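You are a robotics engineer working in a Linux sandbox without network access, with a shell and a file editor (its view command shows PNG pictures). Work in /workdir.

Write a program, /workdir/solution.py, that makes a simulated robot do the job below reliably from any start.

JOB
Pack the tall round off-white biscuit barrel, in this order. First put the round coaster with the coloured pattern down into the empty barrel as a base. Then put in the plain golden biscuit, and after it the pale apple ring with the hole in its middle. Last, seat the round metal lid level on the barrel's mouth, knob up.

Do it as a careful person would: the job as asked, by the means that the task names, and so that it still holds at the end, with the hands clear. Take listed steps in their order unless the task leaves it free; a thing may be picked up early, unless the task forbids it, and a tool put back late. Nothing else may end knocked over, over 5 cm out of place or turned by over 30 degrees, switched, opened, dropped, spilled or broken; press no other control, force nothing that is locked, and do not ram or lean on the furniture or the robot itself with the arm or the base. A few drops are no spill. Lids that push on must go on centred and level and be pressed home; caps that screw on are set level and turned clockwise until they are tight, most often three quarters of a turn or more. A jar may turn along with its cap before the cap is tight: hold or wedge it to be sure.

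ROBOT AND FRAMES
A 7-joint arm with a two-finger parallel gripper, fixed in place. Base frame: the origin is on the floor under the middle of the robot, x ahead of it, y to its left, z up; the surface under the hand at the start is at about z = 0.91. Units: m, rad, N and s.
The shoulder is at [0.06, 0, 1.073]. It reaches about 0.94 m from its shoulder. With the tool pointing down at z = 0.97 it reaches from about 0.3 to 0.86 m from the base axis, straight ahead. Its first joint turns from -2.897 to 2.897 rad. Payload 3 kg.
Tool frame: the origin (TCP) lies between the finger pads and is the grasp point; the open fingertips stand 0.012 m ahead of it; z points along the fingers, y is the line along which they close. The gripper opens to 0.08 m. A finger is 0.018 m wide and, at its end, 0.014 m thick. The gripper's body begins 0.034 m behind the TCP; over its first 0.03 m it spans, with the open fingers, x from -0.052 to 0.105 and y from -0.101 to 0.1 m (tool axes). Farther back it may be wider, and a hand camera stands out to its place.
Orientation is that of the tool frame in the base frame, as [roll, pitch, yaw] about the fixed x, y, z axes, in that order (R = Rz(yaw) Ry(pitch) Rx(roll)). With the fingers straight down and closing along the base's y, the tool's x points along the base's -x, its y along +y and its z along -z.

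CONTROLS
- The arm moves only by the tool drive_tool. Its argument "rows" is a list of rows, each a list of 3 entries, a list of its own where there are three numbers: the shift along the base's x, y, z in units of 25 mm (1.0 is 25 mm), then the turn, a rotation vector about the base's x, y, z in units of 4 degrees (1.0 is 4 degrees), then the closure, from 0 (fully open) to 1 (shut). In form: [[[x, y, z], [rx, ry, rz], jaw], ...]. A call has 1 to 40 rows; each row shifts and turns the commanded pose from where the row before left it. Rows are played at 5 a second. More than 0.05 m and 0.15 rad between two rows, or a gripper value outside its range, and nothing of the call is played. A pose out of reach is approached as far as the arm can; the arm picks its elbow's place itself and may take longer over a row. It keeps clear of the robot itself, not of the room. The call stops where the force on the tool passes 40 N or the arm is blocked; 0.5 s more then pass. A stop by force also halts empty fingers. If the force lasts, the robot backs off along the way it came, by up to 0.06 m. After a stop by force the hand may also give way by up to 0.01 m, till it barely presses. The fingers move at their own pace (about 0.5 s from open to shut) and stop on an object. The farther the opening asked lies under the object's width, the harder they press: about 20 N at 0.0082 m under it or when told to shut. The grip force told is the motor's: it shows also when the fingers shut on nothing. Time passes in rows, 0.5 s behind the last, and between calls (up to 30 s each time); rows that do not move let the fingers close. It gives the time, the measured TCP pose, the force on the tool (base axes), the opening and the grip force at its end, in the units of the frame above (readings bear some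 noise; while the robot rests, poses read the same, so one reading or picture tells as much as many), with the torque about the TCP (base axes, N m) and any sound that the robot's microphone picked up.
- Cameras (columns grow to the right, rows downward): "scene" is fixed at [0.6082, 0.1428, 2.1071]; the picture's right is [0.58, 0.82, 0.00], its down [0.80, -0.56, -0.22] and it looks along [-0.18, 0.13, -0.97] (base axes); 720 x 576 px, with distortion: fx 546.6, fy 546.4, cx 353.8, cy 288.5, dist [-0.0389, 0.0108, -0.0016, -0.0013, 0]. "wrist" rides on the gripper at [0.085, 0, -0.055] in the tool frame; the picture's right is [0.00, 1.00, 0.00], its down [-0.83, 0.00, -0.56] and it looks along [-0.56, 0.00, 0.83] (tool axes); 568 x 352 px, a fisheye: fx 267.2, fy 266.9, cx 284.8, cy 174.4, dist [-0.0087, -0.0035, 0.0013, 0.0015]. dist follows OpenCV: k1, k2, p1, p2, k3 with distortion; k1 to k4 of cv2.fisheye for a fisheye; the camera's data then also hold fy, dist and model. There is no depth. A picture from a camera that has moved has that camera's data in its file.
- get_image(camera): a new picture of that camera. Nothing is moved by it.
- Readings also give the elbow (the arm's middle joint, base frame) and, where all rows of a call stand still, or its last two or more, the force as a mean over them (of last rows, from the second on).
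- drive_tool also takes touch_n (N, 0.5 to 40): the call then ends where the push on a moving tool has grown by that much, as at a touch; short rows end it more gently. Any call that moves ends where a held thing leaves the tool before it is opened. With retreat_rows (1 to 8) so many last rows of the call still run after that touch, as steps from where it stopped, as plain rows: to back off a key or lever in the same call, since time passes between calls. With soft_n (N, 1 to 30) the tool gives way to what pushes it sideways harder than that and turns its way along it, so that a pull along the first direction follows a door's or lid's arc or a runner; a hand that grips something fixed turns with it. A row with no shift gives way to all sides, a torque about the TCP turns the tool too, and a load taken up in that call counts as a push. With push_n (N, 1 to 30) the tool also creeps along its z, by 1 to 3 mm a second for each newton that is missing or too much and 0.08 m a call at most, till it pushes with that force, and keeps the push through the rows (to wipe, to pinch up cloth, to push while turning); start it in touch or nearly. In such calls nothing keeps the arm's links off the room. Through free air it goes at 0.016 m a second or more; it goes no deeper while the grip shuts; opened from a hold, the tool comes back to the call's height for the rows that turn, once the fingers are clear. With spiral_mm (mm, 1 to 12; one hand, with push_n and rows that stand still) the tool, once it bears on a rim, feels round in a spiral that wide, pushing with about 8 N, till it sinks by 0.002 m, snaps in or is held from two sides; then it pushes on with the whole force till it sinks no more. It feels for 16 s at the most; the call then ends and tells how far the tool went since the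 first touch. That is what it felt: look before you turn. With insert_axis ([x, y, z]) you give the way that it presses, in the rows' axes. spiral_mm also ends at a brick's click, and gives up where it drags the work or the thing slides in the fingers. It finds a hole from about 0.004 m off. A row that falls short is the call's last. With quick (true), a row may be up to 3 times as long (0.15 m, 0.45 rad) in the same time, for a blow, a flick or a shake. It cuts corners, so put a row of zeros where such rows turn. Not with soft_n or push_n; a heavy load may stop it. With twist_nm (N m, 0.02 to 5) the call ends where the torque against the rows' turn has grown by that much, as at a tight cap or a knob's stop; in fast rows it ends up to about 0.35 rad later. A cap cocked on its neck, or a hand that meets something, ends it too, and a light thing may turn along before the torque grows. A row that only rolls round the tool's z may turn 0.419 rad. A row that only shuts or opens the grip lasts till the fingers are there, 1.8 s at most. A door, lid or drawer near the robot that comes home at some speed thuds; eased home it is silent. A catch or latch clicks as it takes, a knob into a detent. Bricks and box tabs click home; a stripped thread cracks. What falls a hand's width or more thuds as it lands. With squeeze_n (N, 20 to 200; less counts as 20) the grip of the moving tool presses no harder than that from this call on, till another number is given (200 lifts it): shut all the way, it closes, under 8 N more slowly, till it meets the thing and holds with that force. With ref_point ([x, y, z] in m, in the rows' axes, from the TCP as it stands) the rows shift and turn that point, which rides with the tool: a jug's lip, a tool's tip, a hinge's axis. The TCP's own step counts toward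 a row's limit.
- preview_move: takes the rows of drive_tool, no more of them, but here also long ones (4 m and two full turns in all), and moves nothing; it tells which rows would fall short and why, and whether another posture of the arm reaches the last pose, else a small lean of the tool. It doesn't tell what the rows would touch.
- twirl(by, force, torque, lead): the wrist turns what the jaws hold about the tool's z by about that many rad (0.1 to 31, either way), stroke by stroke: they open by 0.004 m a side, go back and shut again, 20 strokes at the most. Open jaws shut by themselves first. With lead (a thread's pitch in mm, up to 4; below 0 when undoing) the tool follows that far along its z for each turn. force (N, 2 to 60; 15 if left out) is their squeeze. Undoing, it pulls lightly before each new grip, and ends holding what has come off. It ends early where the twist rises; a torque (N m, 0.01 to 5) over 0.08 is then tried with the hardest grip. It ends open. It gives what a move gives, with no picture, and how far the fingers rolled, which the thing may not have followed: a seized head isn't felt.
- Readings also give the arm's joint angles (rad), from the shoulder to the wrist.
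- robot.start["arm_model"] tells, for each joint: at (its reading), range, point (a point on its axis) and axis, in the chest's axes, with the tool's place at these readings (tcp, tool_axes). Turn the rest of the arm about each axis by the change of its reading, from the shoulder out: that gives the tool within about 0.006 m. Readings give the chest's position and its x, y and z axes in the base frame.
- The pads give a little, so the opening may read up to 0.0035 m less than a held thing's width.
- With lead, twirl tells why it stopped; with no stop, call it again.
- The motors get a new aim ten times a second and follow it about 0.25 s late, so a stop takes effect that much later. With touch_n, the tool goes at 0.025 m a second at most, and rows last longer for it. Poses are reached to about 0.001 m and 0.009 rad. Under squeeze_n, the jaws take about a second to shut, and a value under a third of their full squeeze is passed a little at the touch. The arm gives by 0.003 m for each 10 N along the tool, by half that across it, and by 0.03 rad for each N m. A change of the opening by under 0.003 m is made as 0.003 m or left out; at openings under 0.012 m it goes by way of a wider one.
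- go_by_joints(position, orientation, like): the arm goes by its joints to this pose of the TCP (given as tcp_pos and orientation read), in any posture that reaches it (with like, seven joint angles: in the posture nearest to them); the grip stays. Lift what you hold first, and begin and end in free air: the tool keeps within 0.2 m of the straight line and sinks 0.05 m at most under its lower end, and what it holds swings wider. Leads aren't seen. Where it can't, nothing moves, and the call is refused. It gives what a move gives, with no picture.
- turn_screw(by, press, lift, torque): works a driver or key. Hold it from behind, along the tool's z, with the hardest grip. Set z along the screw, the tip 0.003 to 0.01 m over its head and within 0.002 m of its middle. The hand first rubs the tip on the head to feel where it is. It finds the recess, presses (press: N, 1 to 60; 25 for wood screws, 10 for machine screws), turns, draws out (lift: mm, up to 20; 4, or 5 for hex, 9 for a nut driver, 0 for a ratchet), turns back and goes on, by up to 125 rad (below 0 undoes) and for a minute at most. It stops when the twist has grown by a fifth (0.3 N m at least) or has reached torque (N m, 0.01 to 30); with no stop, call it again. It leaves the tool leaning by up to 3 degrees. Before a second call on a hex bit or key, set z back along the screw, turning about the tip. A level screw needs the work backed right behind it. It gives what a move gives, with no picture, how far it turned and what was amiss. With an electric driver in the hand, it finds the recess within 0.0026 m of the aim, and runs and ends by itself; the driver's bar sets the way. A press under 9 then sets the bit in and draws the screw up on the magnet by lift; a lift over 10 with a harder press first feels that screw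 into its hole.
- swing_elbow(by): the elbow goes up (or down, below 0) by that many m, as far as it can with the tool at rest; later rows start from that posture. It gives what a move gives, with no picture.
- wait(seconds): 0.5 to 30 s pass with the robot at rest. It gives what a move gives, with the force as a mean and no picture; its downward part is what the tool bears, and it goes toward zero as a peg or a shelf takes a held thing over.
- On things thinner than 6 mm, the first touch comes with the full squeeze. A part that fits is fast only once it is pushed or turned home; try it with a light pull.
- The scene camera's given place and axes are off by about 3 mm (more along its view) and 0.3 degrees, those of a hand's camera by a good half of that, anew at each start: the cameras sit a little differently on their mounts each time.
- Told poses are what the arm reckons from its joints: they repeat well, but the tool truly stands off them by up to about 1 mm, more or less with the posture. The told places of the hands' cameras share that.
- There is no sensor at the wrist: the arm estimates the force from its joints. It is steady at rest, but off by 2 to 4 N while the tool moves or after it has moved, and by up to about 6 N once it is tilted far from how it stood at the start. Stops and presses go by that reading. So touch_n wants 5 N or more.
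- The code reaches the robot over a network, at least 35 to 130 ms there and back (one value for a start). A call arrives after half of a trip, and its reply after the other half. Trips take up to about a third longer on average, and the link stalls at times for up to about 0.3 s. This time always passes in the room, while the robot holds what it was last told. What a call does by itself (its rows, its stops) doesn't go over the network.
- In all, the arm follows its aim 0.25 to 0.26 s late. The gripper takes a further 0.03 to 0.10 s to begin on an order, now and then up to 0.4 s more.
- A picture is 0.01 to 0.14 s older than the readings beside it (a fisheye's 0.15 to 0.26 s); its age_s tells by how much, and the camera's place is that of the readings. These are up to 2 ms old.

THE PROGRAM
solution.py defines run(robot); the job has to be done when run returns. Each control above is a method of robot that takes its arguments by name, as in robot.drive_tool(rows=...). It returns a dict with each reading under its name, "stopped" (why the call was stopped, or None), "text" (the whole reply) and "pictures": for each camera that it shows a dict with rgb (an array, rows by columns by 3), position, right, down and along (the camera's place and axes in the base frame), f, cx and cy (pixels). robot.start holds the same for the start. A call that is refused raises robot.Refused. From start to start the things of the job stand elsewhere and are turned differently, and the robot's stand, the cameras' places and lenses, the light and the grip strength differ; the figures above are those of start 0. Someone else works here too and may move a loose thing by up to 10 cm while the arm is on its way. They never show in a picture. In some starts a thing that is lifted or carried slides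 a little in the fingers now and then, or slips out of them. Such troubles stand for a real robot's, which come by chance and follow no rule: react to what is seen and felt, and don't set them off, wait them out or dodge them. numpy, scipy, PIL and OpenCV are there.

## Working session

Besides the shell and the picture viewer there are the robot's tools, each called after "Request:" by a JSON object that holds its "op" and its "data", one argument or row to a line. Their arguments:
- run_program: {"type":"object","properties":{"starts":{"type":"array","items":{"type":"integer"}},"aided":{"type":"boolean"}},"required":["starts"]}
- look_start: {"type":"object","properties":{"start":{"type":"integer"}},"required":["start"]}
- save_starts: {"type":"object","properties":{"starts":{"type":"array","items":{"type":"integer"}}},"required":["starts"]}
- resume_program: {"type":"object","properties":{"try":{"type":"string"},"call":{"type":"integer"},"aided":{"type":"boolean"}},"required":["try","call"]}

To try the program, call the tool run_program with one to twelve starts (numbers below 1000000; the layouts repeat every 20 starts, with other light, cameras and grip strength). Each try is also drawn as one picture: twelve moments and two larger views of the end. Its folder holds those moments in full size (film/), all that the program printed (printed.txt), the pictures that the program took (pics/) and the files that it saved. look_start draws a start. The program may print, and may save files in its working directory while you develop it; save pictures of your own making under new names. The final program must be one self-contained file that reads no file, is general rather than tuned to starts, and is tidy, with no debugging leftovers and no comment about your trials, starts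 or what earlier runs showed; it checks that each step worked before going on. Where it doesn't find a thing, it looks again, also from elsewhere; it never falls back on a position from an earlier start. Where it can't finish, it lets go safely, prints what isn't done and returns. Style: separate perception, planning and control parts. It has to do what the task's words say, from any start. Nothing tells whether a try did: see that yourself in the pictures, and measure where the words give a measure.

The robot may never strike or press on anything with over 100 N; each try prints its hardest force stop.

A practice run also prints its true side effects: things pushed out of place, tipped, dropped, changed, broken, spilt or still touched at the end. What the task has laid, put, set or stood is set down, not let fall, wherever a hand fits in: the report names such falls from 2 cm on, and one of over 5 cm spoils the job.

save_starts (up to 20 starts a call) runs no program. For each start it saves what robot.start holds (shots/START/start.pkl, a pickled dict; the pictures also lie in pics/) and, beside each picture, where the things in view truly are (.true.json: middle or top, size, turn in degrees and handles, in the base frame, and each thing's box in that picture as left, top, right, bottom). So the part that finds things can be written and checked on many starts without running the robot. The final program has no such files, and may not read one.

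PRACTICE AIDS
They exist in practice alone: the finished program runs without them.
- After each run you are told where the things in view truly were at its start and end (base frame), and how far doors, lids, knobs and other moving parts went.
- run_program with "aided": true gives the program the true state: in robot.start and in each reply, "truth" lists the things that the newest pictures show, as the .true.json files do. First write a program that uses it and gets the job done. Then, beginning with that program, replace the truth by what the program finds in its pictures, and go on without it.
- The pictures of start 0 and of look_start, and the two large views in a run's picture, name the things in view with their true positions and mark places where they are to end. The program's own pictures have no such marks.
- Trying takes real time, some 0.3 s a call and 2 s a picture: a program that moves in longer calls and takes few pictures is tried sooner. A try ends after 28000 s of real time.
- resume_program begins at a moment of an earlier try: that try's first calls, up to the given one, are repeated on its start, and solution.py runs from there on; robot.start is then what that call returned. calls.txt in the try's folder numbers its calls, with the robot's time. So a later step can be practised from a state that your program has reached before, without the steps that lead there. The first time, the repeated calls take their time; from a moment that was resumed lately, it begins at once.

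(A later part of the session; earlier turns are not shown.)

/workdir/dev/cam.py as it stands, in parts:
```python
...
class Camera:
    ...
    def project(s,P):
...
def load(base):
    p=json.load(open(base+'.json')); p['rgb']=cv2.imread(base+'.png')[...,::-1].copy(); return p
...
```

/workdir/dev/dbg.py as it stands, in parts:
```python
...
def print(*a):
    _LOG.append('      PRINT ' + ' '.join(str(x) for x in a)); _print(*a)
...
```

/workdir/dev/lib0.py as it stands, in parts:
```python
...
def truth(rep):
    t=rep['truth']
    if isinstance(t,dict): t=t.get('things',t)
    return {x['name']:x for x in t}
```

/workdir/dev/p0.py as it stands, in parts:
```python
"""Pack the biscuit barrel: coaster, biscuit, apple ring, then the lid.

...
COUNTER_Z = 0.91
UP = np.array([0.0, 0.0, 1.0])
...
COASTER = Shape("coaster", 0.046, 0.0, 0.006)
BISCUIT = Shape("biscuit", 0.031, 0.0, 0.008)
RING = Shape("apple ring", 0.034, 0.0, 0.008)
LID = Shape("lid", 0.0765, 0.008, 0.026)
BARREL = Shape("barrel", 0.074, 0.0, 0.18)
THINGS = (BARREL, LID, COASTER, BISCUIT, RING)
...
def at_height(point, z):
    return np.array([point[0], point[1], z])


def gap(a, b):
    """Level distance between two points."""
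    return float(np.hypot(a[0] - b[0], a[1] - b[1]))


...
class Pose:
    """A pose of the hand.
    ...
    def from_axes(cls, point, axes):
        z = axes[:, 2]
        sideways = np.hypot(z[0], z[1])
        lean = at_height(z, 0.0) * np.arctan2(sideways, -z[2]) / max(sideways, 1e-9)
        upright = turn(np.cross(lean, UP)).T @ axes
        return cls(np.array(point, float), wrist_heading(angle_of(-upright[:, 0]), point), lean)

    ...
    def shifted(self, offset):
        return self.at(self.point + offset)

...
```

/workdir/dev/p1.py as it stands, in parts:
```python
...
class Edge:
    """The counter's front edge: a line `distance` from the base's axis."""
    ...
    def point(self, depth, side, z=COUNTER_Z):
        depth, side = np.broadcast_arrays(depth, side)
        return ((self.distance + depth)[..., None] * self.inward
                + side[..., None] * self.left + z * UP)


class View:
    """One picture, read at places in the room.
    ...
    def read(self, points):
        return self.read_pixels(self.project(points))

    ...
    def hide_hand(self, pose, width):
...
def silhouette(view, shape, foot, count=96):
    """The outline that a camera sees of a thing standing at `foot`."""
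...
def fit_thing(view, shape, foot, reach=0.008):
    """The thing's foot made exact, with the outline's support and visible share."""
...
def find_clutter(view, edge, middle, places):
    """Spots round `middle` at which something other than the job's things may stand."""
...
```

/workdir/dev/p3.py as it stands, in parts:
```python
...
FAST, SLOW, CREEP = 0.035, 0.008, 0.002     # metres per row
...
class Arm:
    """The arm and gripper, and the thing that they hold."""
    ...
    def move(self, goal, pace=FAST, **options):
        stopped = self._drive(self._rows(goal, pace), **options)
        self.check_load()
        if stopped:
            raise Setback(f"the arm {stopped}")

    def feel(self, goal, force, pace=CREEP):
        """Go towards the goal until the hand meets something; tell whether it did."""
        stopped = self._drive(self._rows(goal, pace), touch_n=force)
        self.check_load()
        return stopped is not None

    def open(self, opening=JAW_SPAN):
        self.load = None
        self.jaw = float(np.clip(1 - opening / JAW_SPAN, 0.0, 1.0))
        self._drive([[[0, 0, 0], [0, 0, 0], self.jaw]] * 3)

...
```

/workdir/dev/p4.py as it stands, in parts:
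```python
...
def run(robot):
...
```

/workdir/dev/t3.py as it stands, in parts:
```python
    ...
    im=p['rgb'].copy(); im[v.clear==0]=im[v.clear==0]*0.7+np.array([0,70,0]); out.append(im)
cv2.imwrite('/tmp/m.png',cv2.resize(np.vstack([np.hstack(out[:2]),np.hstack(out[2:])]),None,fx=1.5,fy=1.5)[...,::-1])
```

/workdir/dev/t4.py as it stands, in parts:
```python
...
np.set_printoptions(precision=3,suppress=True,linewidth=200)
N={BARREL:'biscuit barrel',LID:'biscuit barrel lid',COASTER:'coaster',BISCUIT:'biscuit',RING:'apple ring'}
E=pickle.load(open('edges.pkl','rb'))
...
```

```bash
cd /workdir; cat > dev/lg.sh <<'E'
#!/bin/bash
# compact log: pictures, notes, stops and sounds only
grep -v -e '^ *[0-9]* \[[0-9]*\].* w=[0-9.]*  *$' $1/log.txt | sed -e 's/array//g' -e 's/np.float64//g' -e 's/the force on the tool changed by as much as was asked/TOUCH/' -e 's/ F=.* w=/ w=/' | cut -c1-${2:-200}
E
bash dev/lg.sh runs/012_start1
```

```text
      NOTE fit_edge Edge(angle=(0.006374050775971941), distance=0.48192761646519583)
      NOTE find_thing barrel [0.6873 0.0146 0.91  ]
      NOTE find_thing lid [ 0.6237 -0.4654  0.91  ]
      NOTE find_thing coaster [0.6012 0.2064 0.91  ]
      NOTE find_thing biscuit [0.5201 0.3539 0.91  ]
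      NOTE find_thing apple ring [ 0.53   -0.2921  0.91  ]
  2 PIC wrist pack>fetch_coaster>perch_coaster>locate>overlook>look coaster[0.601, 0.208, 0.913] barrel[0.686, 0.016, 1.0] biscuit[0.519, 0.358, 0.914] ring[0.526, -0.29, 0.914] lid[0.618, -0.466, 0.9
      NOTE find_thing coaster [0.6012 0.2083 0.91  ]
      NOTE confirm_thing barrel None
      NOTE find_thing barrel None
      NOTE confirm_thing lid None
      NOTE find_thing lid None
      NOTE confirm_thing biscuit [0.5188 0.3605 0.91  ]
      NOTE confirm_thing apple ring None
      NOTE find_thing apple ring None
      NOTE fit_edge Edge(angle=(-0.0018069965919901886), distance=0.47865553289037693)
      NOTE plan_drag (Pose(point=([0.6172, 0.2083, 0.928 ]), heading=(-0.5472445709513445), lean=([ 0., -0.,  0.])), ([-0.1094, -0.0998,  0.    ]))
  8 PIC wrist pack>fetch_coaster>perch_coaster>touch_down>recheck>look coaster[0.556, 0.146, 0.913] barrel[0.686, 0.016, 1.0] biscuit[0.519, 0.358, 0.914] ring[0.526, -0.29, 0.914] lid[0.618, -0.466, 
      NOTE confirm_thing coaster None
      PRINT Setback: the coaster is no longer where it was.
 12 PIC wrist pack>fetch_coaster>perch_coaster>locate>overlook>look coaster[0.556, 0.146, 0.913] barrel[0.686, 0.016, 1.0] biscuit[0.519, 0.358, 0.914] ring[0.526, -0.29, 0.914] lid[0.618, -0.466, 0.9
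      NOTE find_thing coaster [0.5566 0.1471 0.91  ]
      NOTE confirm_thing barrel None
      NOTE find_thing barrel None
      NOTE confirm_thing lid None
      NOTE find_thing lid None
      NOTE confirm_thing biscuit [0.5192 0.3608 0.91  ]
      NOTE confirm_thing apple ring None
      NOTE find_thing apple ring None
      NOTE fit_edge Edge(angle=(-0.0038827349947163055), distance=0.4783591958303544)
      NOTE plan_drag (Pose(point=([0.5726, 0.147 , 0.928 ]), heading=(-0.7959166180175881), lean=([ 0., -0.,  0.])), ([-0.0651, -0.0997,  0.    ]))
 17 PIC wrist pack>fetch_coaster>perch_coaster>touch_down>recheck>look coaster[0.556, 0.146, 0.913] barrel[0.686, 0.016, 1.0] biscuit[0.519, 0.358, 0.914] ring[0.526, -0.29, 0.914] lid[0.618, -0.466, 
      NOTE confirm_thing coaster [0.5584 0.1434 0.91  ]
 19 [43] pack>fetch_coaster>perch_coaster>touch_down>feel {'touch_n': 5} p=[0.575, 0.1432, 0.9285] w=0.016 stopped in row 6: TOUCH; the commanded pos 
 20 PIC wrist pack>fetch_coaster>perch_coaster>recheck>look coaster[0.556, 0.146, 0.913] barrel[0.686, 0.016, 1.0] biscuit[0.519, 0.358, 0.914] ring[0.526, -0.29, 0.914] lid[0.618, -0.466, 0.934] tin[
      NOTE confirm_thing coaster [0.5593 0.1422 0.91  ]
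 26 PIC wrist pack>fetch_coaster>perch_coaster>locate>overlook>look coaster[0.49, 0.049, 0.913] barrel[0.686, 0.016, 1.0] biscuit[0.519, 0.358, 0.914] ring[0.526, -0.29, 0.914] lid[0.618, -0.466, 0.93
      NOTE find_thing coaster [0.4901 0.0504 0.91  ]
      NOTE confirm_thing barrel None
      NOTE find_thing barrel None
      NOTE confirm_thing lid None
      NOTE find_thing lid None
      NOTE confirm_thing biscuit None
      NOTE find_thing biscuit None
      NOTE confirm_thing apple ring None
      NOTE find_thing apple ring None
 31 PIC wrist pack>fetch_coaster>recheck>look coaster[0.49, 0.049, 0.913] barrel[0.686, 0.016, 1.0] biscuit[0.519, 0.358, 0.914] ring[0.526, -0.29, 0.914] lid[0.618, -0.466, 0.934] bowl[0.61, 0.5, 0.9
      NOTE confirm_thing coaster [0.4871 0.0518 0.91  ]
 39 PIC wrist pack>drop_in>centre_over_barrel>look coaster[0.703, 0.012, 1.153]tilt65 barrel[0.686, 0.016, 1.0] biscuit[0.519, 0.358, 0.914] ring[0.526, -0.29, 0.914] lid[0.618, -0.466, 0.934] lid[0.9
      NOTE confirm_thing barrel [0.6849 0.0161 0.91  ]
 42 PIC wrist pack>drop_in>recheck>look coaster[0.703, 0.015, 1.046]tilt75 barrel[0.686, 0.016, 1.0] biscuit[0.519, 0.358, 0.914] ring[0.526, -0.29, 0.914] lid[0.618, -0.466, 0.934] lid[0.95, 0.17, 1.
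      NOTE confirm_thing barrel [0.6847 0.0167 0.91  ]
 43 [89] pack>drop_in>open  p=[0.6934, 0.0063, 1.0824] w=0.0312  ['heard: thud']
 47 PIC wrist pack>is_inside>centre_over_barrel>look coaster[0.664, 0.014, 0.917] barrel[0.686, 0.016, 1.0] biscuit[0.519, 0.358, 0.914] ring[0.526, -0.29, 0.914] lid[0.618, -0.466, 0.934] lid[0.95, 0
      NOTE confirm_thing barrel [0.6858 0.0177 0.91  ]
      NOTE shows_inside True
 49 PIC wrist pack>fetch_flat>locate>overlook>look coaster[0.664, 0.014, 0.917] barrel[0.686, 0.016, 1.0] biscuit[0.519, 0.358, 0.914] ring[0.526, -0.29, 0.914] lid[0.618, -0.466, 0.934] bowl[0.61, 0.
      NOTE find_thing biscuit [0.5188 0.3595 0.91  ]
      NOTE confirm_thing lid None
      NOTE find_thing lid None
      NOTE confirm_thing apple ring None
      NOTE find_thing apple ring None
      NOTE confirm_thing barrel None
      NOTE find_thing barrel None
      NOTE plan_grip Pose(point=([0.5188, 0.3595, 0.922 ]), heading=(0.6059545415861296), lean=([0., 0., 0.]))
 55 PIC wrist pack>fetch_flat>take_from_above>touch_down>recheck>look coaster[0.664, 0.014, 0.917] barrel[0.686, 0.016, 1.0] biscuit[0.519, 0.358, 0.914] ring[0.526, -0.29, 0.914] lid[0.618, -0.466, 0
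      NOTE confirm_thing biscuit [0.5201 0.3598 0.91  ]
 57 [113] pack>fetch_flat>take_from_above>touch_down>feel {'touch_n': 5} p=[0.5199, 0.3603, 0.9224] w=0.0802 stopped in row 10: TOUCH; the commanded po 
 59 PIC wrist pack>fetch_flat>take_from_above>recheck>look coaster[0.664, 0.014, 0.917] barrel[0.686, 0.016, 1.0] biscuit[0.519, 0.358, 0.914] ring[0.526, -0.29, 0.914] lid[0.618, -0.466, 0.934] bowl[
      NOTE confirm_thing biscuit [0.5212 0.3608 0.91  ]
 65 PIC wrist pack>drop_in>centre_over_barrel>look coaster[0.664, 0.014, 0.917] barrel[0.686, 0.016, 1.0] biscuit[0.683, 0.017, 1.115]tilt1 ring[0.526, -0.29, 0.914] lid[0.618, -0.466, 0.934] lid[0.95
      NOTE confirm_thing barrel [0.6848 0.0175 0.91  ]
 68 PIC wrist pack>drop_in>recheck>look coaster[0.664, 0.014, 0.917] barrel[0.686, 0.016, 1.0] biscuit[0.682, 0.019, 1.051] ring[0.526, -0.29, 0.914] lid[0.618, -0.466, 0.934] kettle[0.895, -0.187, 1.
      NOTE confirm_thing barrel [0.6862 0.0166 0.91  ]
 69 [129] pack>drop_in>open  p=[0.6842, 0.0185, 1.0603] w=0.0688  ['heard: thud']
 73 PIC wrist pack>is_inside>centre_over_barrel>look coaster[0.664, 0.014, 0.917] barrel[0.686, 0.016, 1.0] biscuit[0.682, 0.019, 0.924] ring[0.526, -0.29, 0.914] lid[0.618, -0.466, 0.934] lid[0.95, 0
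      NOTE confirm_thing barrel [0.6857 0.0179 0.91  ]
      NOTE shows_inside True
 75 PIC wrist pack>fetch_flat>locate>overlook>look coaster[0.664, 0.014, 0.917] barrel[0.686, 0.016, 1.0] biscuit[0.682, 0.019, 0.924] ring[0.526, -0.29, 0.914] lid[0.618, -0.466, 0.934] lever[0.82, -
      NOTE find_thing apple ring [ 0.5259 -0.2899  0.91  ]
      NOTE confirm_thing lid [ 0.6192 -0.4682  0.91  ]
      NOTE confirm_thing barrel None
      NOTE find_thing barrel None
      NOTE plan_grip Pose(point=([ 0.5259, -0.2899,  0.922 ]), heading=(-0.8528231092402865), lean=([ 0., -0.,  0.]))
 81 PIC wrist pack>fetch_flat>take_from_above>touch_down>recheck>look coaster[0.664, 0.014, 0.917] barrel[0.686, 0.016, 1.0] biscuit[0.682, 0.019, 0.924] ring[0.526, -0.29, 0.914] lid[0.618, -0.466, 0
      NOTE confirm_thing apple ring [ 0.5275 -0.2909  0.91  ]
 83 [156] pack>fetch_flat>take_from_above>touch_down>feel {'touch_n': 5} p=[0.5273, -0.291, 0.9224] w=0.0798 stopped in row 10: TOUCH; the commanded po 
 85 PIC wrist pack>fetch_flat>take_from_above>recheck>look coaster[0.664, 0.014, 0.917] barrel[0.686, 0.016, 1.0] biscuit[0.682, 0.019, 0.924] ring[0.526, -0.29, 0.914] lid[0.618, -0.466, 0.934] drawe
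      NOTE confirm_thing apple ring [ 0.528  -0.2916  0.91  ]
 91 PIC wrist pack>drop_in>centre_over_barrel>look coaster[0.664, 0.014, 0.917] barrel[0.686, 0.016, 1.0] biscuit[0.682, 0.019, 0.924] ring[0.685, 0.018, 1.114]tilt1 lid[0.618, -0.466, 0.934] lid[0.95
      NOTE confirm_thing barrel [0.6839 0.0181 0.91  ]
 94 PIC wrist pack>drop_in>recheck>look coaster[0.664, 0.014, 0.917] barrel[0.686, 0.016, 1.0] biscuit[0.682, 0.019, 0.924] ring[0.683, 0.018, 1.05] lid[0.618, -0.466, 0.934] kettle[0.895, -0.187, 1.0
      NOTE confirm_thing barrel [0.6864 0.0163 0.91  ]
 95 [172] pack>drop_in>open  p=[0.6841, 0.0179, 1.0604] w=0.073  ['heard: thud']
 99 PIC wrist pack>is_inside>centre_over_barrel>look coaster[0.664, 0.014, 0.917] barrel[0.686, 0.016, 1.0] biscuit[0.682, 0.019, 0.924] ring[0.683, 0.018, 0.932] lid[0.618, -0.466, 0.934] lid[0.95, 0
      NOTE confirm_thing barrel [0.6858 0.0176 0.91  ]
      NOTE shows_inside True
101 PIC wrist close_barrel>locate>overlook>look coaster[0.664, 0.014, 0.917] barrel[0.686, 0.016, 1.0] biscuit[0.682, 0.019, 0.924] ring[0.683, 0.018, 0.932] lid[0.618, -0.466, 0.934] lever[0.82, -0.4
      NOTE find_thing lid [ 0.6175 -0.4659  0.91  ]
      NOTE confirm_thing barrel None
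      NOTE find_thing barrel None
      NOTE plan_lid [Pose(point=([ 0.6175, -0.4659,  0.9484]), heading=(-0.4719130698762012), lean=([ 0.0445, -0.0227,  0.    ])), Pose(point=([0.6858, 0.0176, 1.1504]), heading=(0.025682096061428066)
104 PIC wrist close_barrel>centre_over_barrel>look coaster[0.664, 0.014, 0.917] barrel[0.686, 0.016, 1.0] biscuit[0.682, 0.019, 0.924] ring[0.683, 0.018, 0.932] lid[0.618, -0.466, 0.934] lid[0.95, 0.1
      NOTE confirm_thing barrel [0.685  0.0179 0.91  ]
106 PIC wrist close_barrel>locate>overlook>look coaster[0.664, 0.014, 0.917] barrel[0.686, 0.016, 1.0] biscuit[0.682, 0.019, 0.924] ring[0.683, 0.018, 0.932] lid[0.618, -0.466, 0.934] lever[0.82, -0.4
      NOTE find_thing lid [ 0.619  -0.4652  0.91  ]
      NOTE confirm_thing barrel None
      NOTE find_thing barrel None
      NOTE plan_lid [Pose(point=([ 0.619 , -0.4652,  0.9484]), heading=(-0.4699757730181583), lean=([ 0.0446, -0.0226,  0.    ])), Pose(point=([0.685 , 0.0179, 1.1504]), heading=(0.026149940105724637)
112 PIC wrist close_barrel>take_from_above>touch_down>recheck>look coaster[0.664, 0.014, 0.917] barrel[0.686, 0.016, 1.0] biscuit[0.682, 0.019, 0.924] ring[0.683, 0.018, 0.932] lid[0.618, -0.466, 0.93
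      NOTE confirm_thing lid [ 0.6194 -0.4652  0.91  ]
114 [208] close_barrel>take_from_above>touch_down>feel {'touch_n': 5} p=[0.6189, -0.4653, 0.9489] w=0.0798 stopped in row 19: TOUCH; the commanded po 
116 PIC wrist close_barrel>take_from_above>recheck>look coaster[0.664, 0.014, 0.917] barrel[0.686, 0.016, 1.0] biscuit[0.682, 0.019, 0.924] ring[0.683, 0.018, 0.932] lid[0.618, -0.466, 0.934] toaster[
      NOTE confirm_thing lid [ 0.6193 -0.4655  0.91  ]
118 PIC wrist _run_code>close_barrel>look coaster[0.664, 0.014, 0.917] barrel[0.686, 0.016, 1.0] biscuit[0.682, 0.019, 0.924] ring[0.683, 0.018, 0.932] lid[0.619, -0.465, 0.934] toaster[0.82, -0.418, 
      NOTE confirm_thing lid [ 0.6198 -0.4643  0.91  ]
      NOTE lid ref [ 0.6198 -0.4643  0.936 ] (([ 0.6186, -0.464 ,  0.9383]), ([ 0.0057, -0.0003,  1.    ]))
123 PIC wrist _run_code>close_barrel>look coaster[0.664, 0.014, 0.917] barrel[0.686, 0.016, 1.0] biscuit[0.682, 0.019, 0.924] ring[0.683, 0.018, 0.932] lid[0.684, 0.018, 1.127] lid[0.95, 0.17, 1.054] 
      NOTE lid slid [-0.0003  0.0002  0.0064] [ 0.0017  0.0031 -0.    ]
125 [222] close_barrel>feel {'touch_n': 6} p=[0.6854, 0.0165, 1.1332] w=0.0243 stopped in row 8: TOUCH; the commanded pos 
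      NOTE seat [0.0009 0.0003 0.0104]
126 [224] close_barrel>feel {'touch_n': 15} p=[0.6852, 0.0162, 1.132] w=0.0243 stopped in row 7: TOUCH; the commanded pos 
127 PIC wrist _run_code>close_barrel>look coaster[0.663, 0.014, 0.917] barrel[0.685, 0.016, 1.0] biscuit[0.681, 0.019, 0.924] ring[0.681, 0.019, 0.932] lid[0.685, 0.016, 1.11] lid[0.95, 0.17, 1.054] j
      NOTE seat [ 0.0007 -0.      0.0092] (([0.685 , 0.0174, 1.1137]), ([ 0.0018, -0.0025,  1.    ]))
130 PIC wrist _run_code>close_barrel>look coaster[0.663, 0.014, 0.917] barrel[0.685, 0.016, 1.0] biscuit[0.681, 0.019, 0.924] ring[0.681, 0.019, 0.932] lid[0.685, 0.017, 1.106] lid[0.95, 0.17, 1.054] 
      NOTE end (([0.685 , 0.0174, 1.109 ]), ([0.0071, 0.007 , 0.9999]))
      PRINT The barrel is packed and closed.
```

View /workdir/runs/012_start1/film.png

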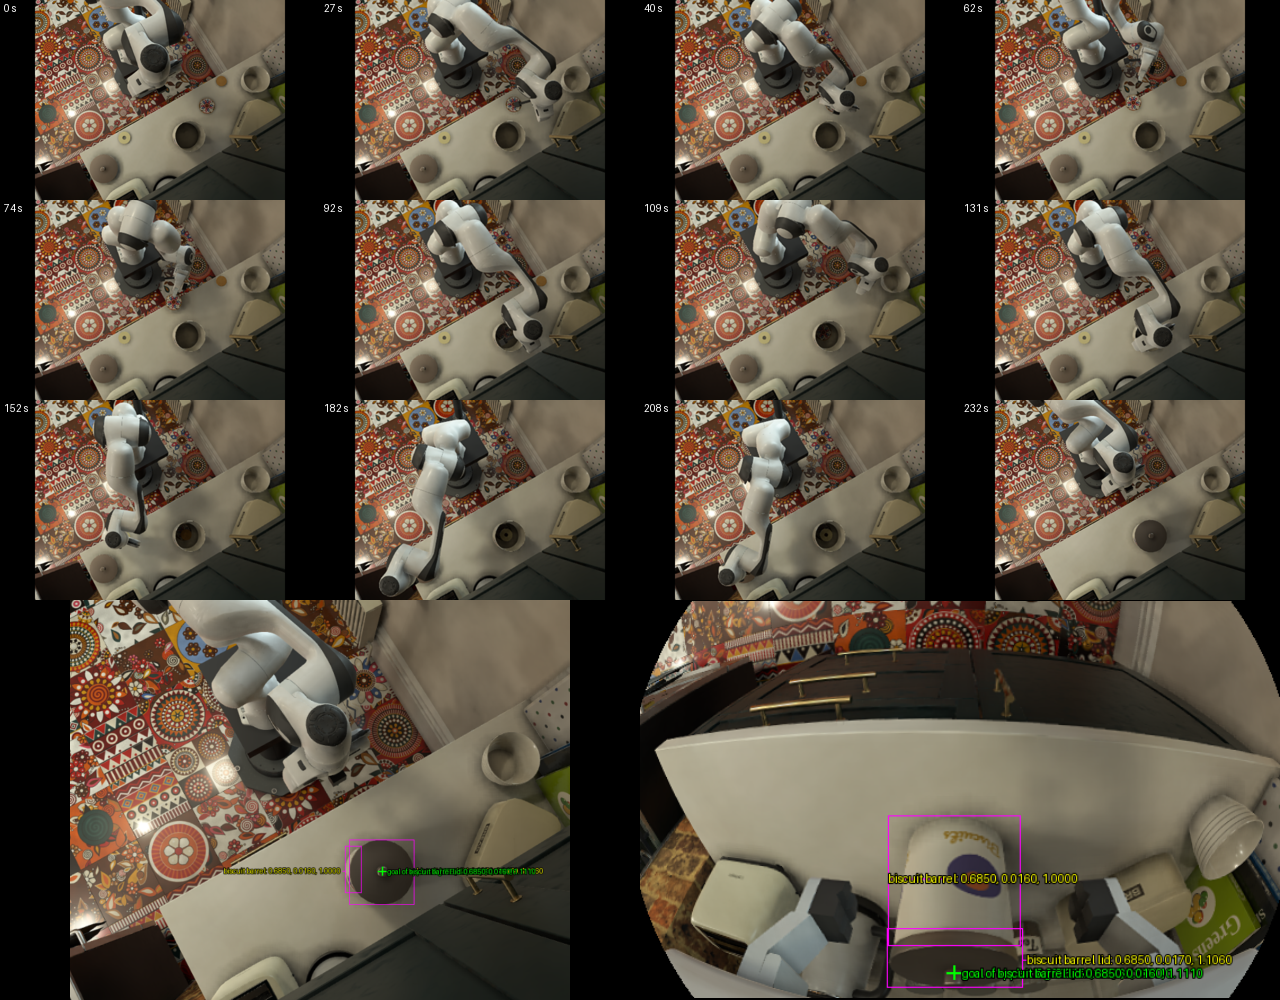

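```bash
cd /workdir/dev; cat > rp.py <<'E'
import sys,time,pickle,glob,os
exec(''.join(open(f'/workdir/dev/p{k}.py').read() for k in range(5)))
from cam import load
np.set_printoptions(precision=3,suppress=True,linewidth=200)
N={BARREL:'biscuit barrel',LID:'biscuit barrel lid',COASTER:'coaster',BISCUIT:'biscuit',RING:'apple ring'}
E=pickle.load(open('/workdir/dev/edges.pkl','rb'))
class Shot:
    def __init__(s,run,m):
        s.run=run; s.m=m; s.who=m['who']; s.n=m['n']; s.truth=m['truth']; s.tag='%s#%d'%(os.path.basename(run),s.n)
        s.edge=Edge(*E[int(run.split('start')[1].split('_')[0])%20])
        s.pose=Pose.from_axes(m['pos'],Rotation.from_euler('xyz',m['ori']).as_matrix())
    def view(s):
        p=load('%s/pics/%03d_%s'%(s.run,s.n,s.m['cam'])); s.rgb=p['rgb']; v=View(p)
        if s.m['cam']=='wrist': v.hide_hand(s.pose,s.m['width'])
        return v
    def foot(s,sh):
        t=s.truth.get(N[sh])
        return None if t is None else at_height(t['centre'],t['foot_top_z'][0])
    def places(s):
        return {sh:s.foot(sh) for sh in THINGS if s.foot(sh) is not None and s.foot(sh)[2]<0.912}
def shots(pat,who=''):
    for r in sorted(glob.glob('/workdir/runs/'+pat)):
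        if os.path.exists(r+'/meta.pkl'):
            for m in pickle.load(open(r+'/meta.pkl','rb')):
                if who in m['who']: yield Shot(r,m)
def dots(im,v,P,col):
    for u in np.round(v.project(P)).astype(int).reshape(-1,2):
        if 0<=u[0]<im.shape[1] and 0<=u[1]<im.shape[0]: im[u[1],u[0]]=col
def sheet(ims,cols,sc=1.0,out='/tmp/m.png'):
    h=max(i.shape[0] for i in ims); w=max(i.shape[1] for i in ims)
    S=np.zeros((h*((len(ims)+cols-1)//cols),w*cols,3),np.uint8)
    for k,i in enumerate(ims): S[k//cols*h:k//cols*h+i.shape[0],k%cols*w:k%cols*w+i.shape[1]]=i
    cv2.imwrite(out,cv2.resize(S,None,fx=sc,fy=sc,interpolation=cv2.INTER_AREA if sc<1 else cv2.INTER_LINEAR)[...,::-1])
def label(im,t): cv2.putText(im,t,(3,12),0,0.45,(0,255,255),1); return im
E
cat > t5.py <<'E'
exec(open('rp.py').read())
ims=[]
for s in shots(sys.argv[1],'overlook'):
    v=s.view(); im=s.rgb.copy(); P=s.places()
    sh=min(P,key=lambda k:gap(P[k],s.pose.point))
    c=find_clutter(v,s.edge,P[sh],P)
    dots(im,v,np.c_[c,np.full(len(c),COUNTER_Z+0.03)],(255,0,0))
    if BARREL in P:
        dots(im,v,P[BARREL]+silhouette(v,BARREL,P[BARREL])[0],(0,255,0)); print(s.tag,fit_thing(v,BARREL,P[BARREL],0.015))
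    ims.append(label(im,s.tag))
sheet(ims[:12],3)
E
python3 t5.py '012*'; grep -E '^12[3-9]' ../runs/012_start1/log.txt | cut -c1-170
```

```text
012_start1#2 (array([0.689, 0.018, 0.91 ]), 0.875, 0.16666666666666666, np.float64(2.9567704898796244e-07))
123 PIC wrist _run_code>close_barrel>look coaster[0.664, 0.014, 0.917] barrel[0.686, 0.016, 1.0] biscuit[0.682, 0.019, 0.924] ring[0.683, 0.018, 0.932] lid[0.684, 0.018, 
124 [220] close_barrel>move  p=[0.6847, 0.0168, 1.1408] F=[-0.4, -1.3, 1.6] w=0.0243  
125 [222] close_barrel>feel {'touch_n': 6} p=[0.6854, 0.0165, 1.1332] F=[1.4, -1.6, 0.7] w=0.0243 stopped in row 8: the force on the tool changed by as much as was asked;
126 [224] close_barrel>feel {'touch_n': 15} p=[0.6852, 0.0162, 1.132] F=[0.2, -0.2, -1.8] w=0.0243 stopped in row 7: the force on the tool changed by as much as was asked
127 PIC wrist _run_code>close_barrel>look coaster[0.663, 0.014, 0.917] barrel[0.685, 0.016, 1.0] biscuit[0.681, 0.019, 0.924] ring[0.681, 0.019, 0.932] lid[0.685, 0.016, 
128 [226] close_barrel>open  p=[0.6847, 0.0163, 1.1325] F=[0.6, -0.1, 0.9] w=0.0798  
129 [228] close_barrel>move  p=[0.6836, 0.0164, 1.1728] F=[0.8, -1.2, -1.8] w=0.0798  Traceback (most recent call last):
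  File "/workdir/dev/t5.py", line 4, in <module>
    v=s.view(); im=s.rgb.copy(); P=s.places()
  File "<string>", line 13, in view
  File "/workdir/dev/cam.py", line 27, in load
    p=json.load(open(base+'.json')); p['rgb']=cv2.imread(base+'.png')[...,::-1].copy(); return p
                ~~~~^^^^^^^^^^^^^^
FileNotFoundError: [Errno 2] No such file or directory: '/workdir/runs/012_start1/pics/012_wrist.json'
```

View /tmp/m.png

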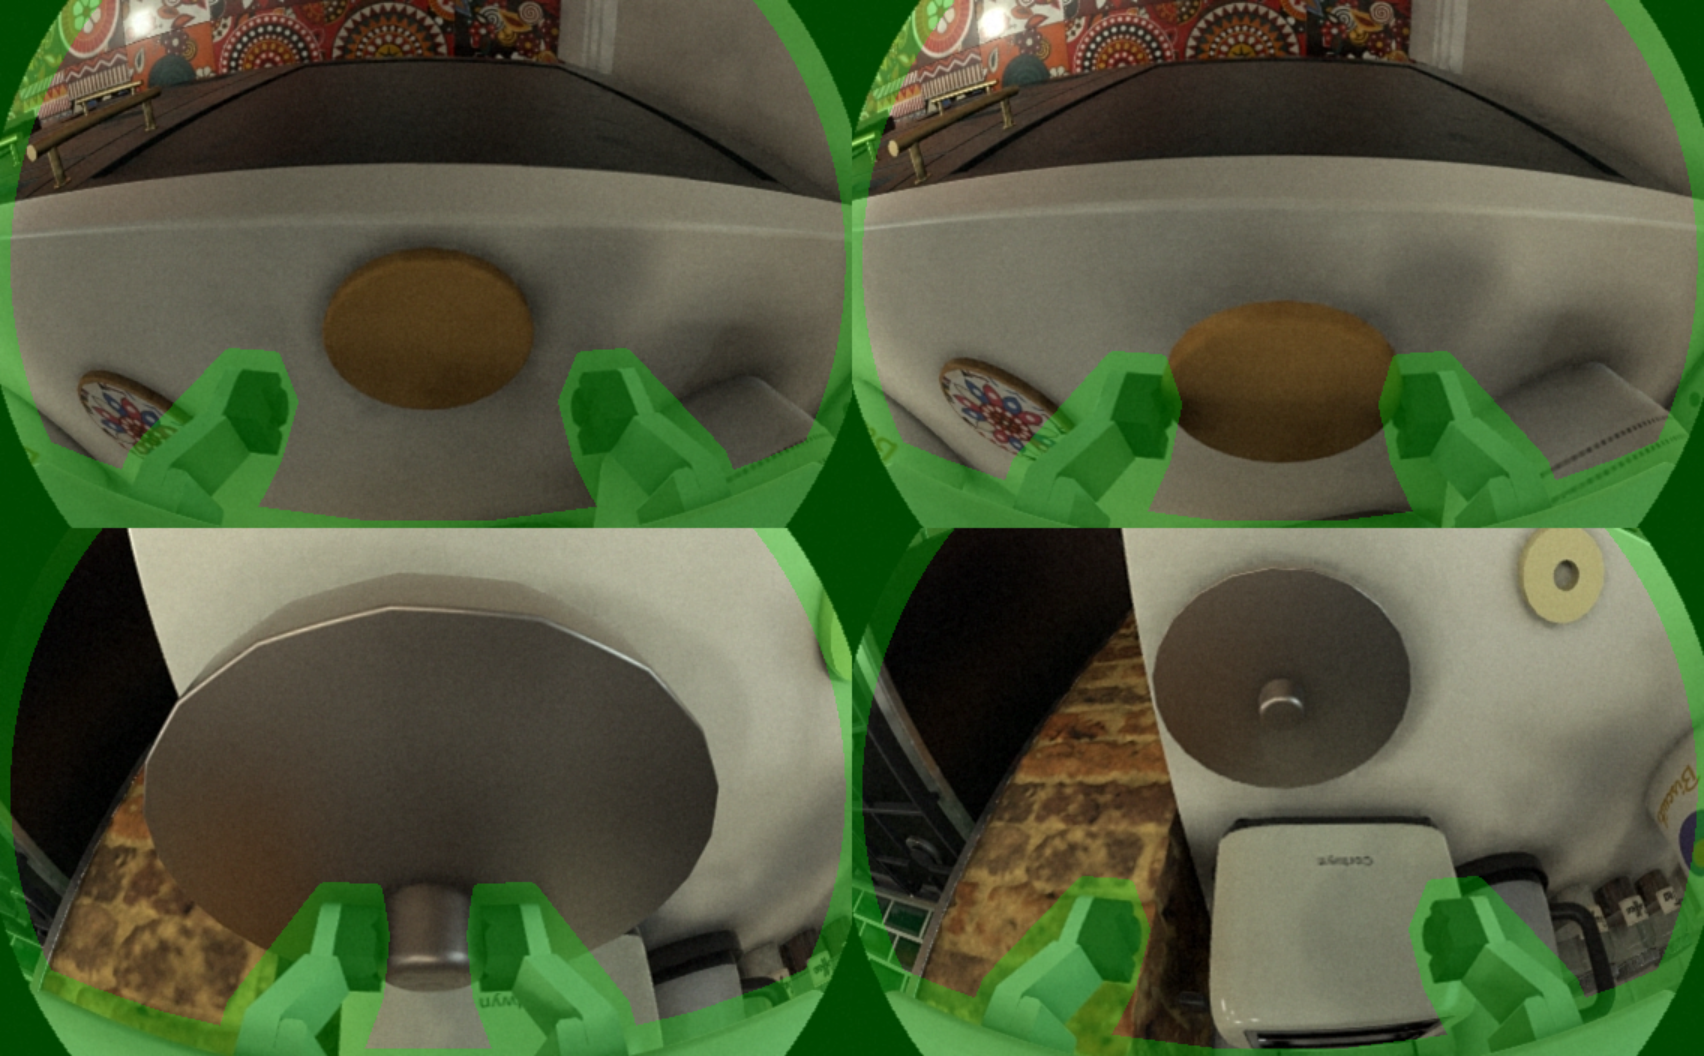

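```bash
cd /workdir/runs/012_start1; ls pics | grep png | tr '\n' ' '; echo; sed -n 1,16p calls.txt | cut -c1-120; grep -n -E '^ +(7|8|9|10|11|12) ' log.txt | cut -c1-140
```

```text
000_scene.png 000_wrist.png 002_wrist.png 010_wrist.png 015_wrist.png 022_wrist.png 025_wrist.png 033_wrist.png 039_wrist.png 050_wrist.png 054_wrist.png 059_wrist.png 062_wrist.png 070_wrist.png 074_wrist.png 082_wrist.png 085_wrist.png 091_wrist.png 094_wrist.png 101_wrist.png 105_wrist.png 112_wrist.png 116_wrist.png 121_wrist.png 124_wrist.png 127_wrist.png 129_wrist.png 136_wrist.png 141_wrist.png 143_wrist.png 149_wrist.png 153_wrist.png 156_wrist.png 
1 4.3 s drive_tool
2 4.5 s get_image
3 9.5 s drive_tool
4 11.2 s drive_tool
5 12.0 s drive_tool
6 12.9 s drive_tool
7 20.0 s drive_tool
8 20.1 s get_image
9 21.8 s drive_tool
10 22.7 s drive_tool
11 26.5 s drive_tool
12 26.7 s get_image
13 31.3 s drive_tool
14 32.3 s drive_tool
15 33.1 s drive_tool
16 40.2 s drive_tool
23:  7 [20] pack>fetch_coaster>perch_coaster>touch_down>descend>move {'touch_n': 8} p=[0.6168, 0.2076, 0.9444] F=[0.9, -2.3, -0.1] w=0.016  
24:  8 PIC wrist pack>fetch_coaster>perch_coaster>touch_down>recheck>look coaster[0.556, 0.146, 0.913] barrel[0.686, 0.016, 1.0] biscuit[0.5
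27:  9 [22] fetch_coaster>perch_coaster>locate>overlook>travel>move  p=[0.6171, 0.2076, 1.105] F=[1.1, -1.2, -1.2] w=0.016  
28: 10 [23] fetch_coaster>perch_coaster>locate>overlook>travel>move  p=[0.6168, 0.2076, 1.1251] F=[-0.4, -2.0, -1.1] w=0.016  
29: 11 [26] fetch_coaster>perch_coaster>locate>overlook>travel>move  p=[0.5978, 0.1933, 1.1254] F=[0.6, -1.0, -1.1] w=0.016  
30: 12 PIC wrist pack>fetch_coaster>perch_coaster>locate>overlook>look coaster[0.556, 0.146, 0.913] barrel[0.686, 0.016, 1.0] biscuit[0.519,
```

```bash
cd /workdir/dev; python3 - <<'E'
s=open('rp.py').read()
s=s.replace("p=load('%s/pics/%03d_%s'%(s.run,s.n,s.m['cam']))","p=load(s.m['file'])")
s=s.replace("""            for m in pickle.load(open(r+'/meta.pkl','rb')):
""","""            fs=sorted((f[:-4] for f in glob.glob(r+'/pics/*.png') if '/000_' not in f),key=lambda f:int(os.path.basename(f).split('_')[0]))
            for m,f in zip(pickle.load(open(r+'/meta.pkl','rb')),fs):
                m['file']=f
""")
open('rp.py','w').write(s)
E
python3 t5.py '012*'
```

```text
012_start1#2 (array([0.689, 0.018, 0.91 ]), 0.875, 0.16666666666666666, np.float64(2.9567704898796244e-07))
012_start1#12 (array([0.69 , 0.018, 0.91 ]), 0.8666666666666667, 0.15625, np.float64(-2.610579052581229e-07))
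012_start1#26 (array([0.689, 0.018, 0.91 ]), 0.4728100597858429, 0.6666666666666666, np.float64(4.9203046620905036e-05))
012_start1#49 (array([0.696, 0.015, 0.91 ]), 0.92318115234375, 0.15625, np.float64(9.54392947198512e-07))
012_start1#75 (array([0.693, 0.022, 0.91 ]), 0.9963207244873047, 0.1875, np.float64(6.845048368974832e-07))
012_start1#101 (array([0.686, 0.016, 0.91 ]), 0.0, np.float64(0.0), np.float64(0.0))
012_start1#106 (array([0.686, 0.016, 0.91 ]), 0.0, np.float64(0.0), np.float64(0.0))
```

View /tmp/m.png

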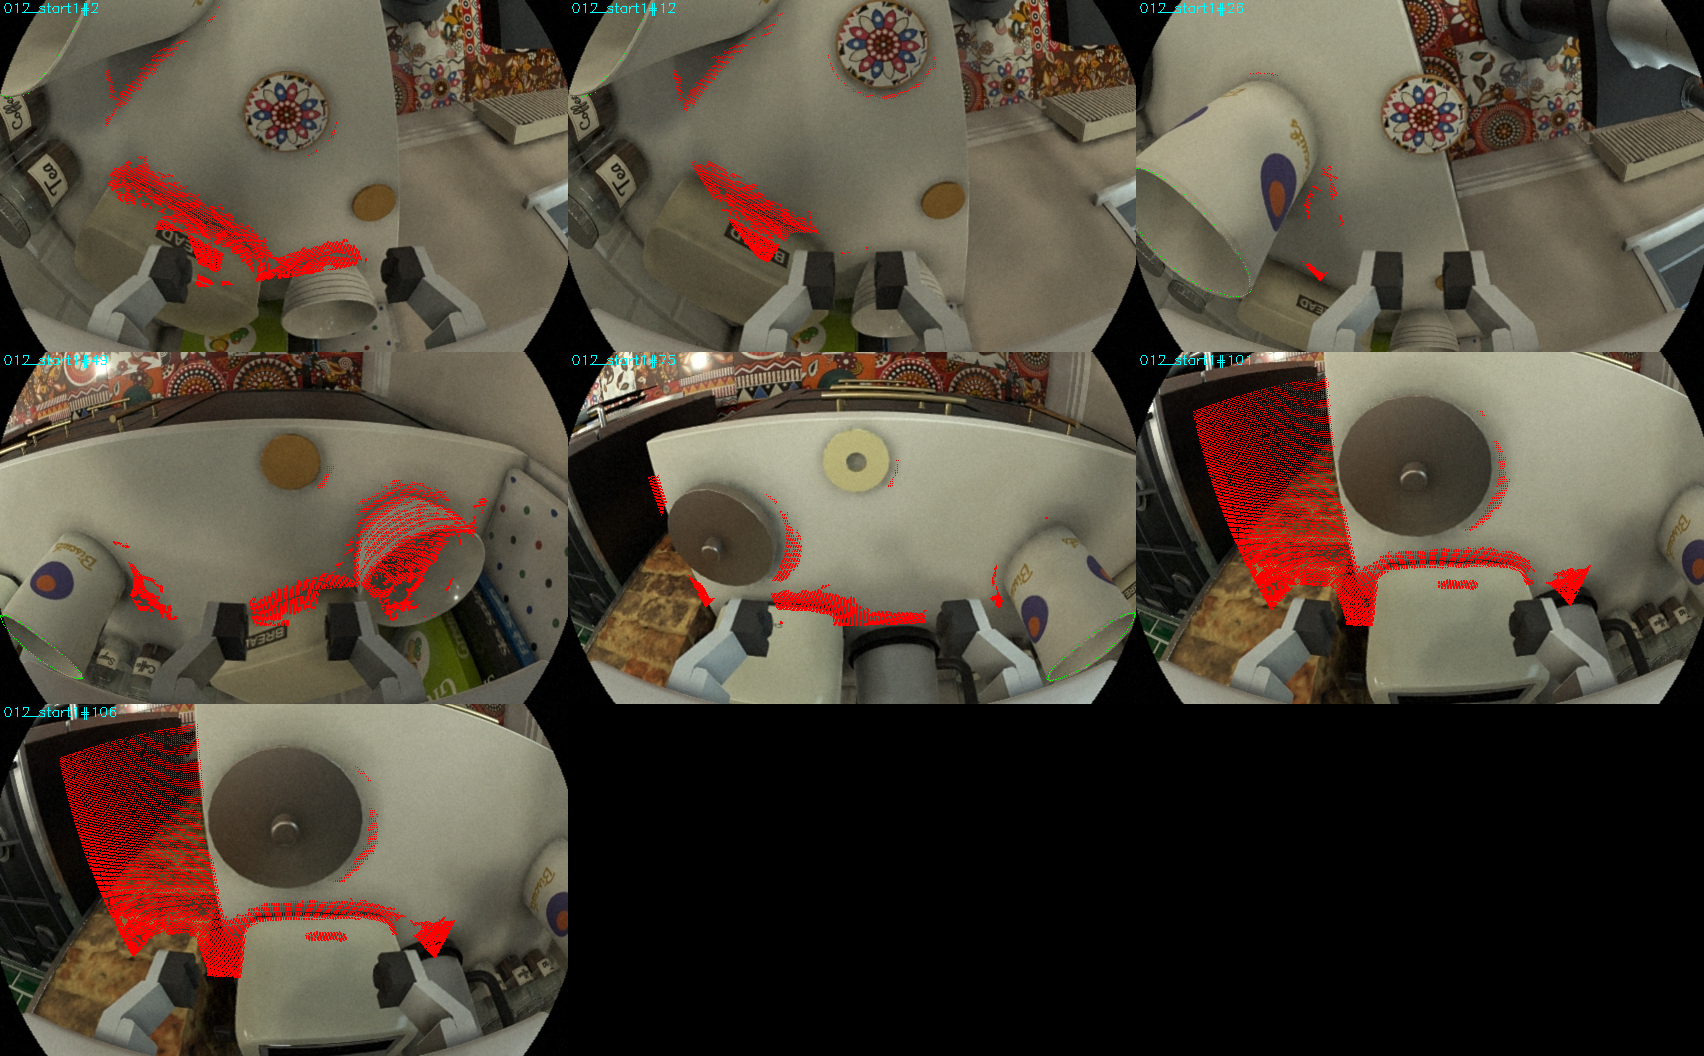

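```bash
cd /workdir/dev; cat > t6.py <<'E'
exec(open('rp.py').read())
ims=[]
want=[int(x) for x in sys.argv[2].split(',')]
for s in shots(sys.argv[1]):
    if s.n not in want: continue
    v=s.view(); im=s.rgb.copy()
    for sh in THINGS:
        f=s.foot(sh)
        if f is not None and not s.truth[N[sh]].get('tilt',0)>5: dots(im,v,f+silhouette(v,sh,f)[0],(0,255,0))
    ims.append(label(im,s.tag))
sheet(ims,int(sys.argv[3]) if len(sys.argv)>3 else 3,float(sys.argv[4]) if len(sys.argv)>4 else 1)
E
python3 t6.py '012*' 17,20,31,39,47,73,99,85,104,123,127,130
```

```text
(no output)
```

View /tmp/m.png

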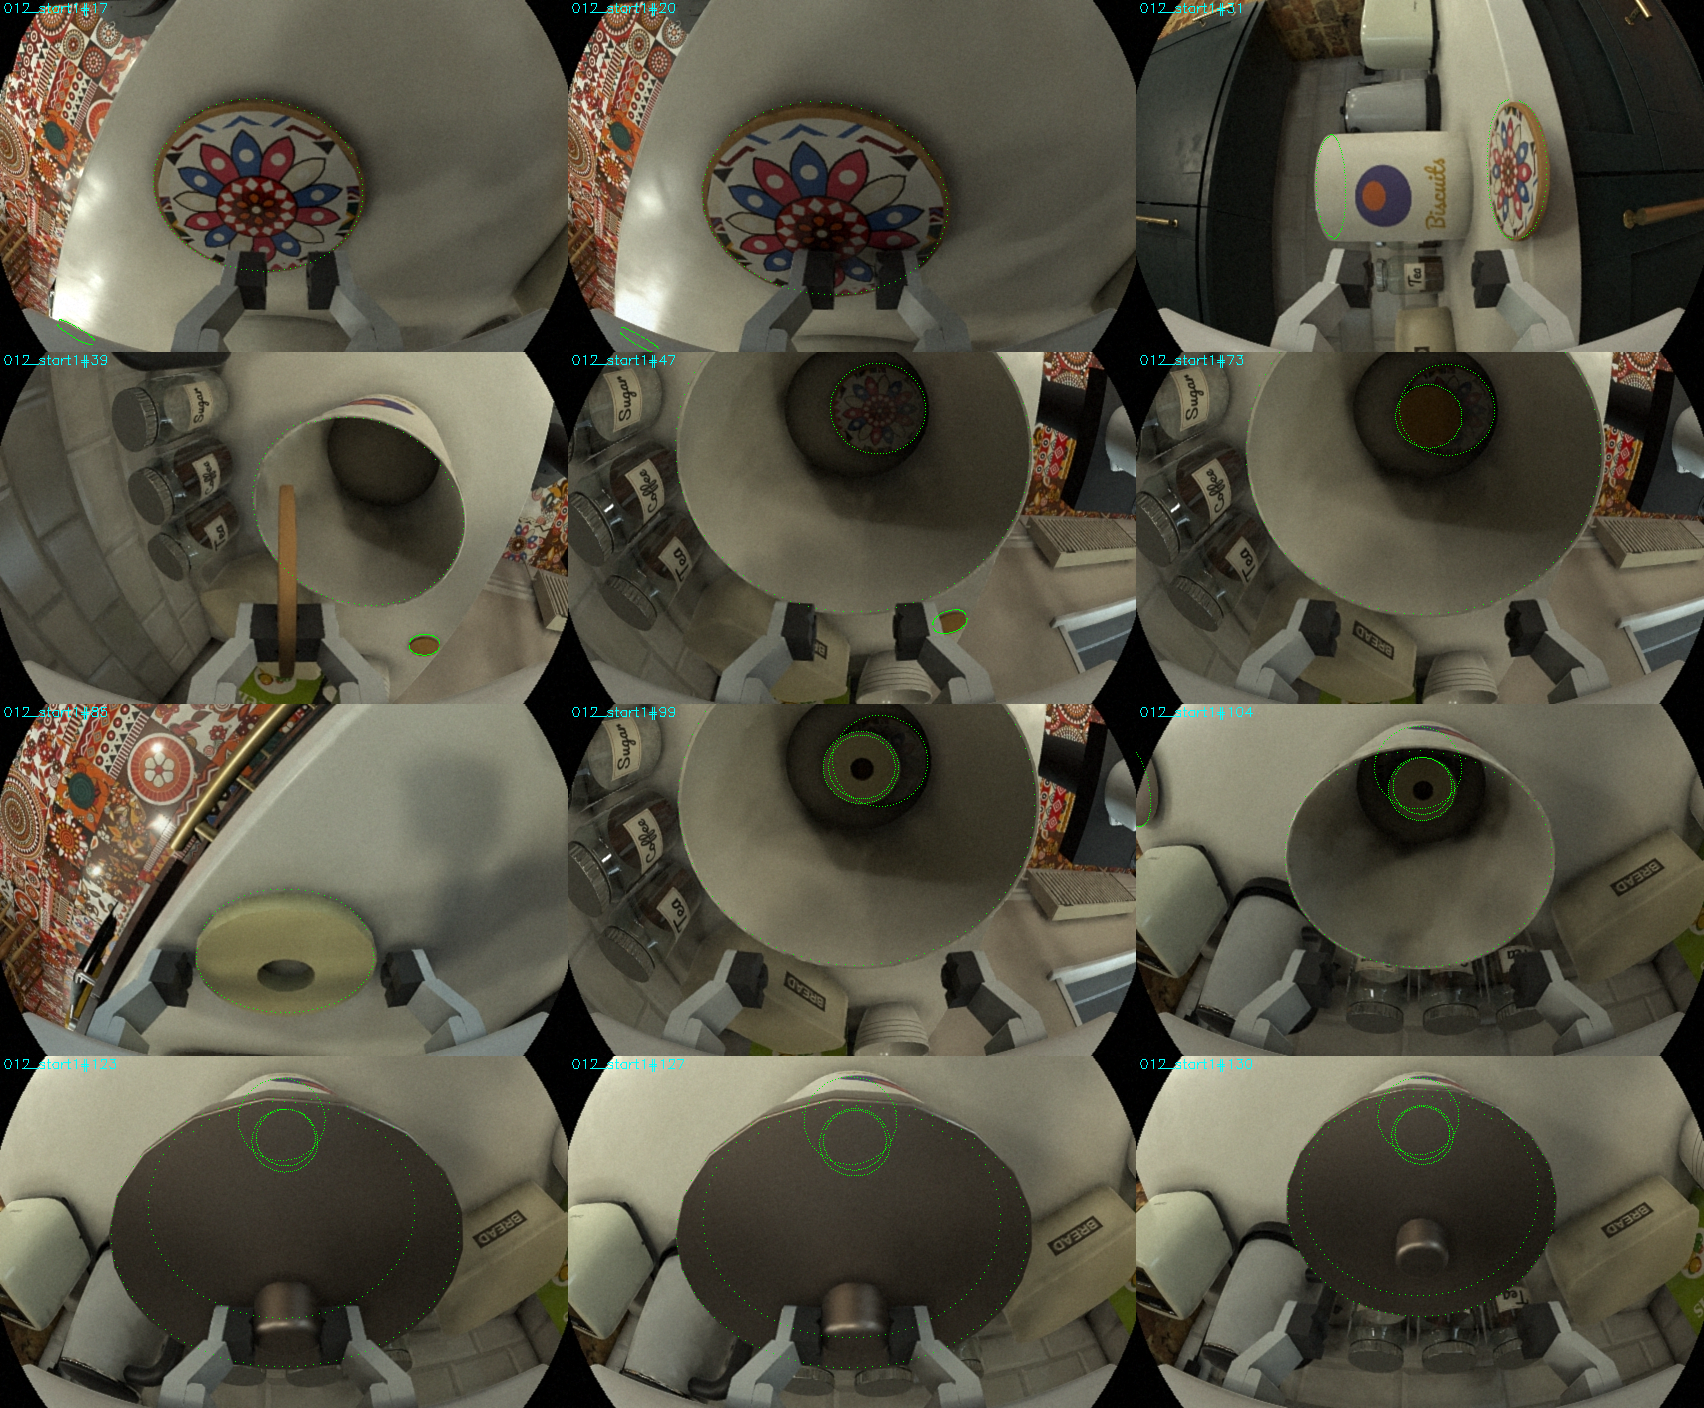

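```bash
cd /workdir/dev; cat > e7.py <<'E'
np.set_printoptions(precision=4, suppress=True)
def run(robot):
    arm=Arm(robot); arm.jaw=1.0
    def T():
        t={x['name']:x for x in robot.get_image(camera='wrist')['truth']}
        return np.array(t['biscuit barrel lid']['centre']),t['biscuit barrel lid']['tilt'],t['biscuit barrel lid']['yaw'],np.array(t['biscuit barrel']['centre'])
    for off in ((0,0),(1,0),(-1,0),(0,2),(0,-2),(2,0),(-2,0),(0,3),(-3,0),(0,-4),(4,0),(0,6),(-6,0),(0,0)):
        l,_,_,b=T()
        arm.move(arm.pose.shifted(at_height(b+np.array([*off,0])/1000,1.120)-l),SLOW)
        l0,_,_,_=T(); z0=arm.pose.point[2]
        arm.feel(arm.pose.shifted(-0.022*UP),6); z1=arm.pose.point[2]
        arm.feel(arm.pose.shifted(-0.012*UP),15)
        l,tilt,yaw,b2=T()
        print(off,'real',np.round((l0-b)[:2]*1000),'first %.1f second %.1f'%((l0[2]+z1-z0-1.106)*1000,(l0[2]+arm.pose.point[2]-z0-1.106)*1000),'lid z',l[2],'tilt',tilt,yaw,'barrel moved',np.round((b2-b)[:2]*1000),'rel',np.round((l-b2)[:2]*1000),arm.width)
        arm.move(arm.pose.shifted(0.016*UP),SLOW)
E
cat p0.py p1.py p2.py p3.py e7.py > ../solution.py
```

```text
(no output)
```

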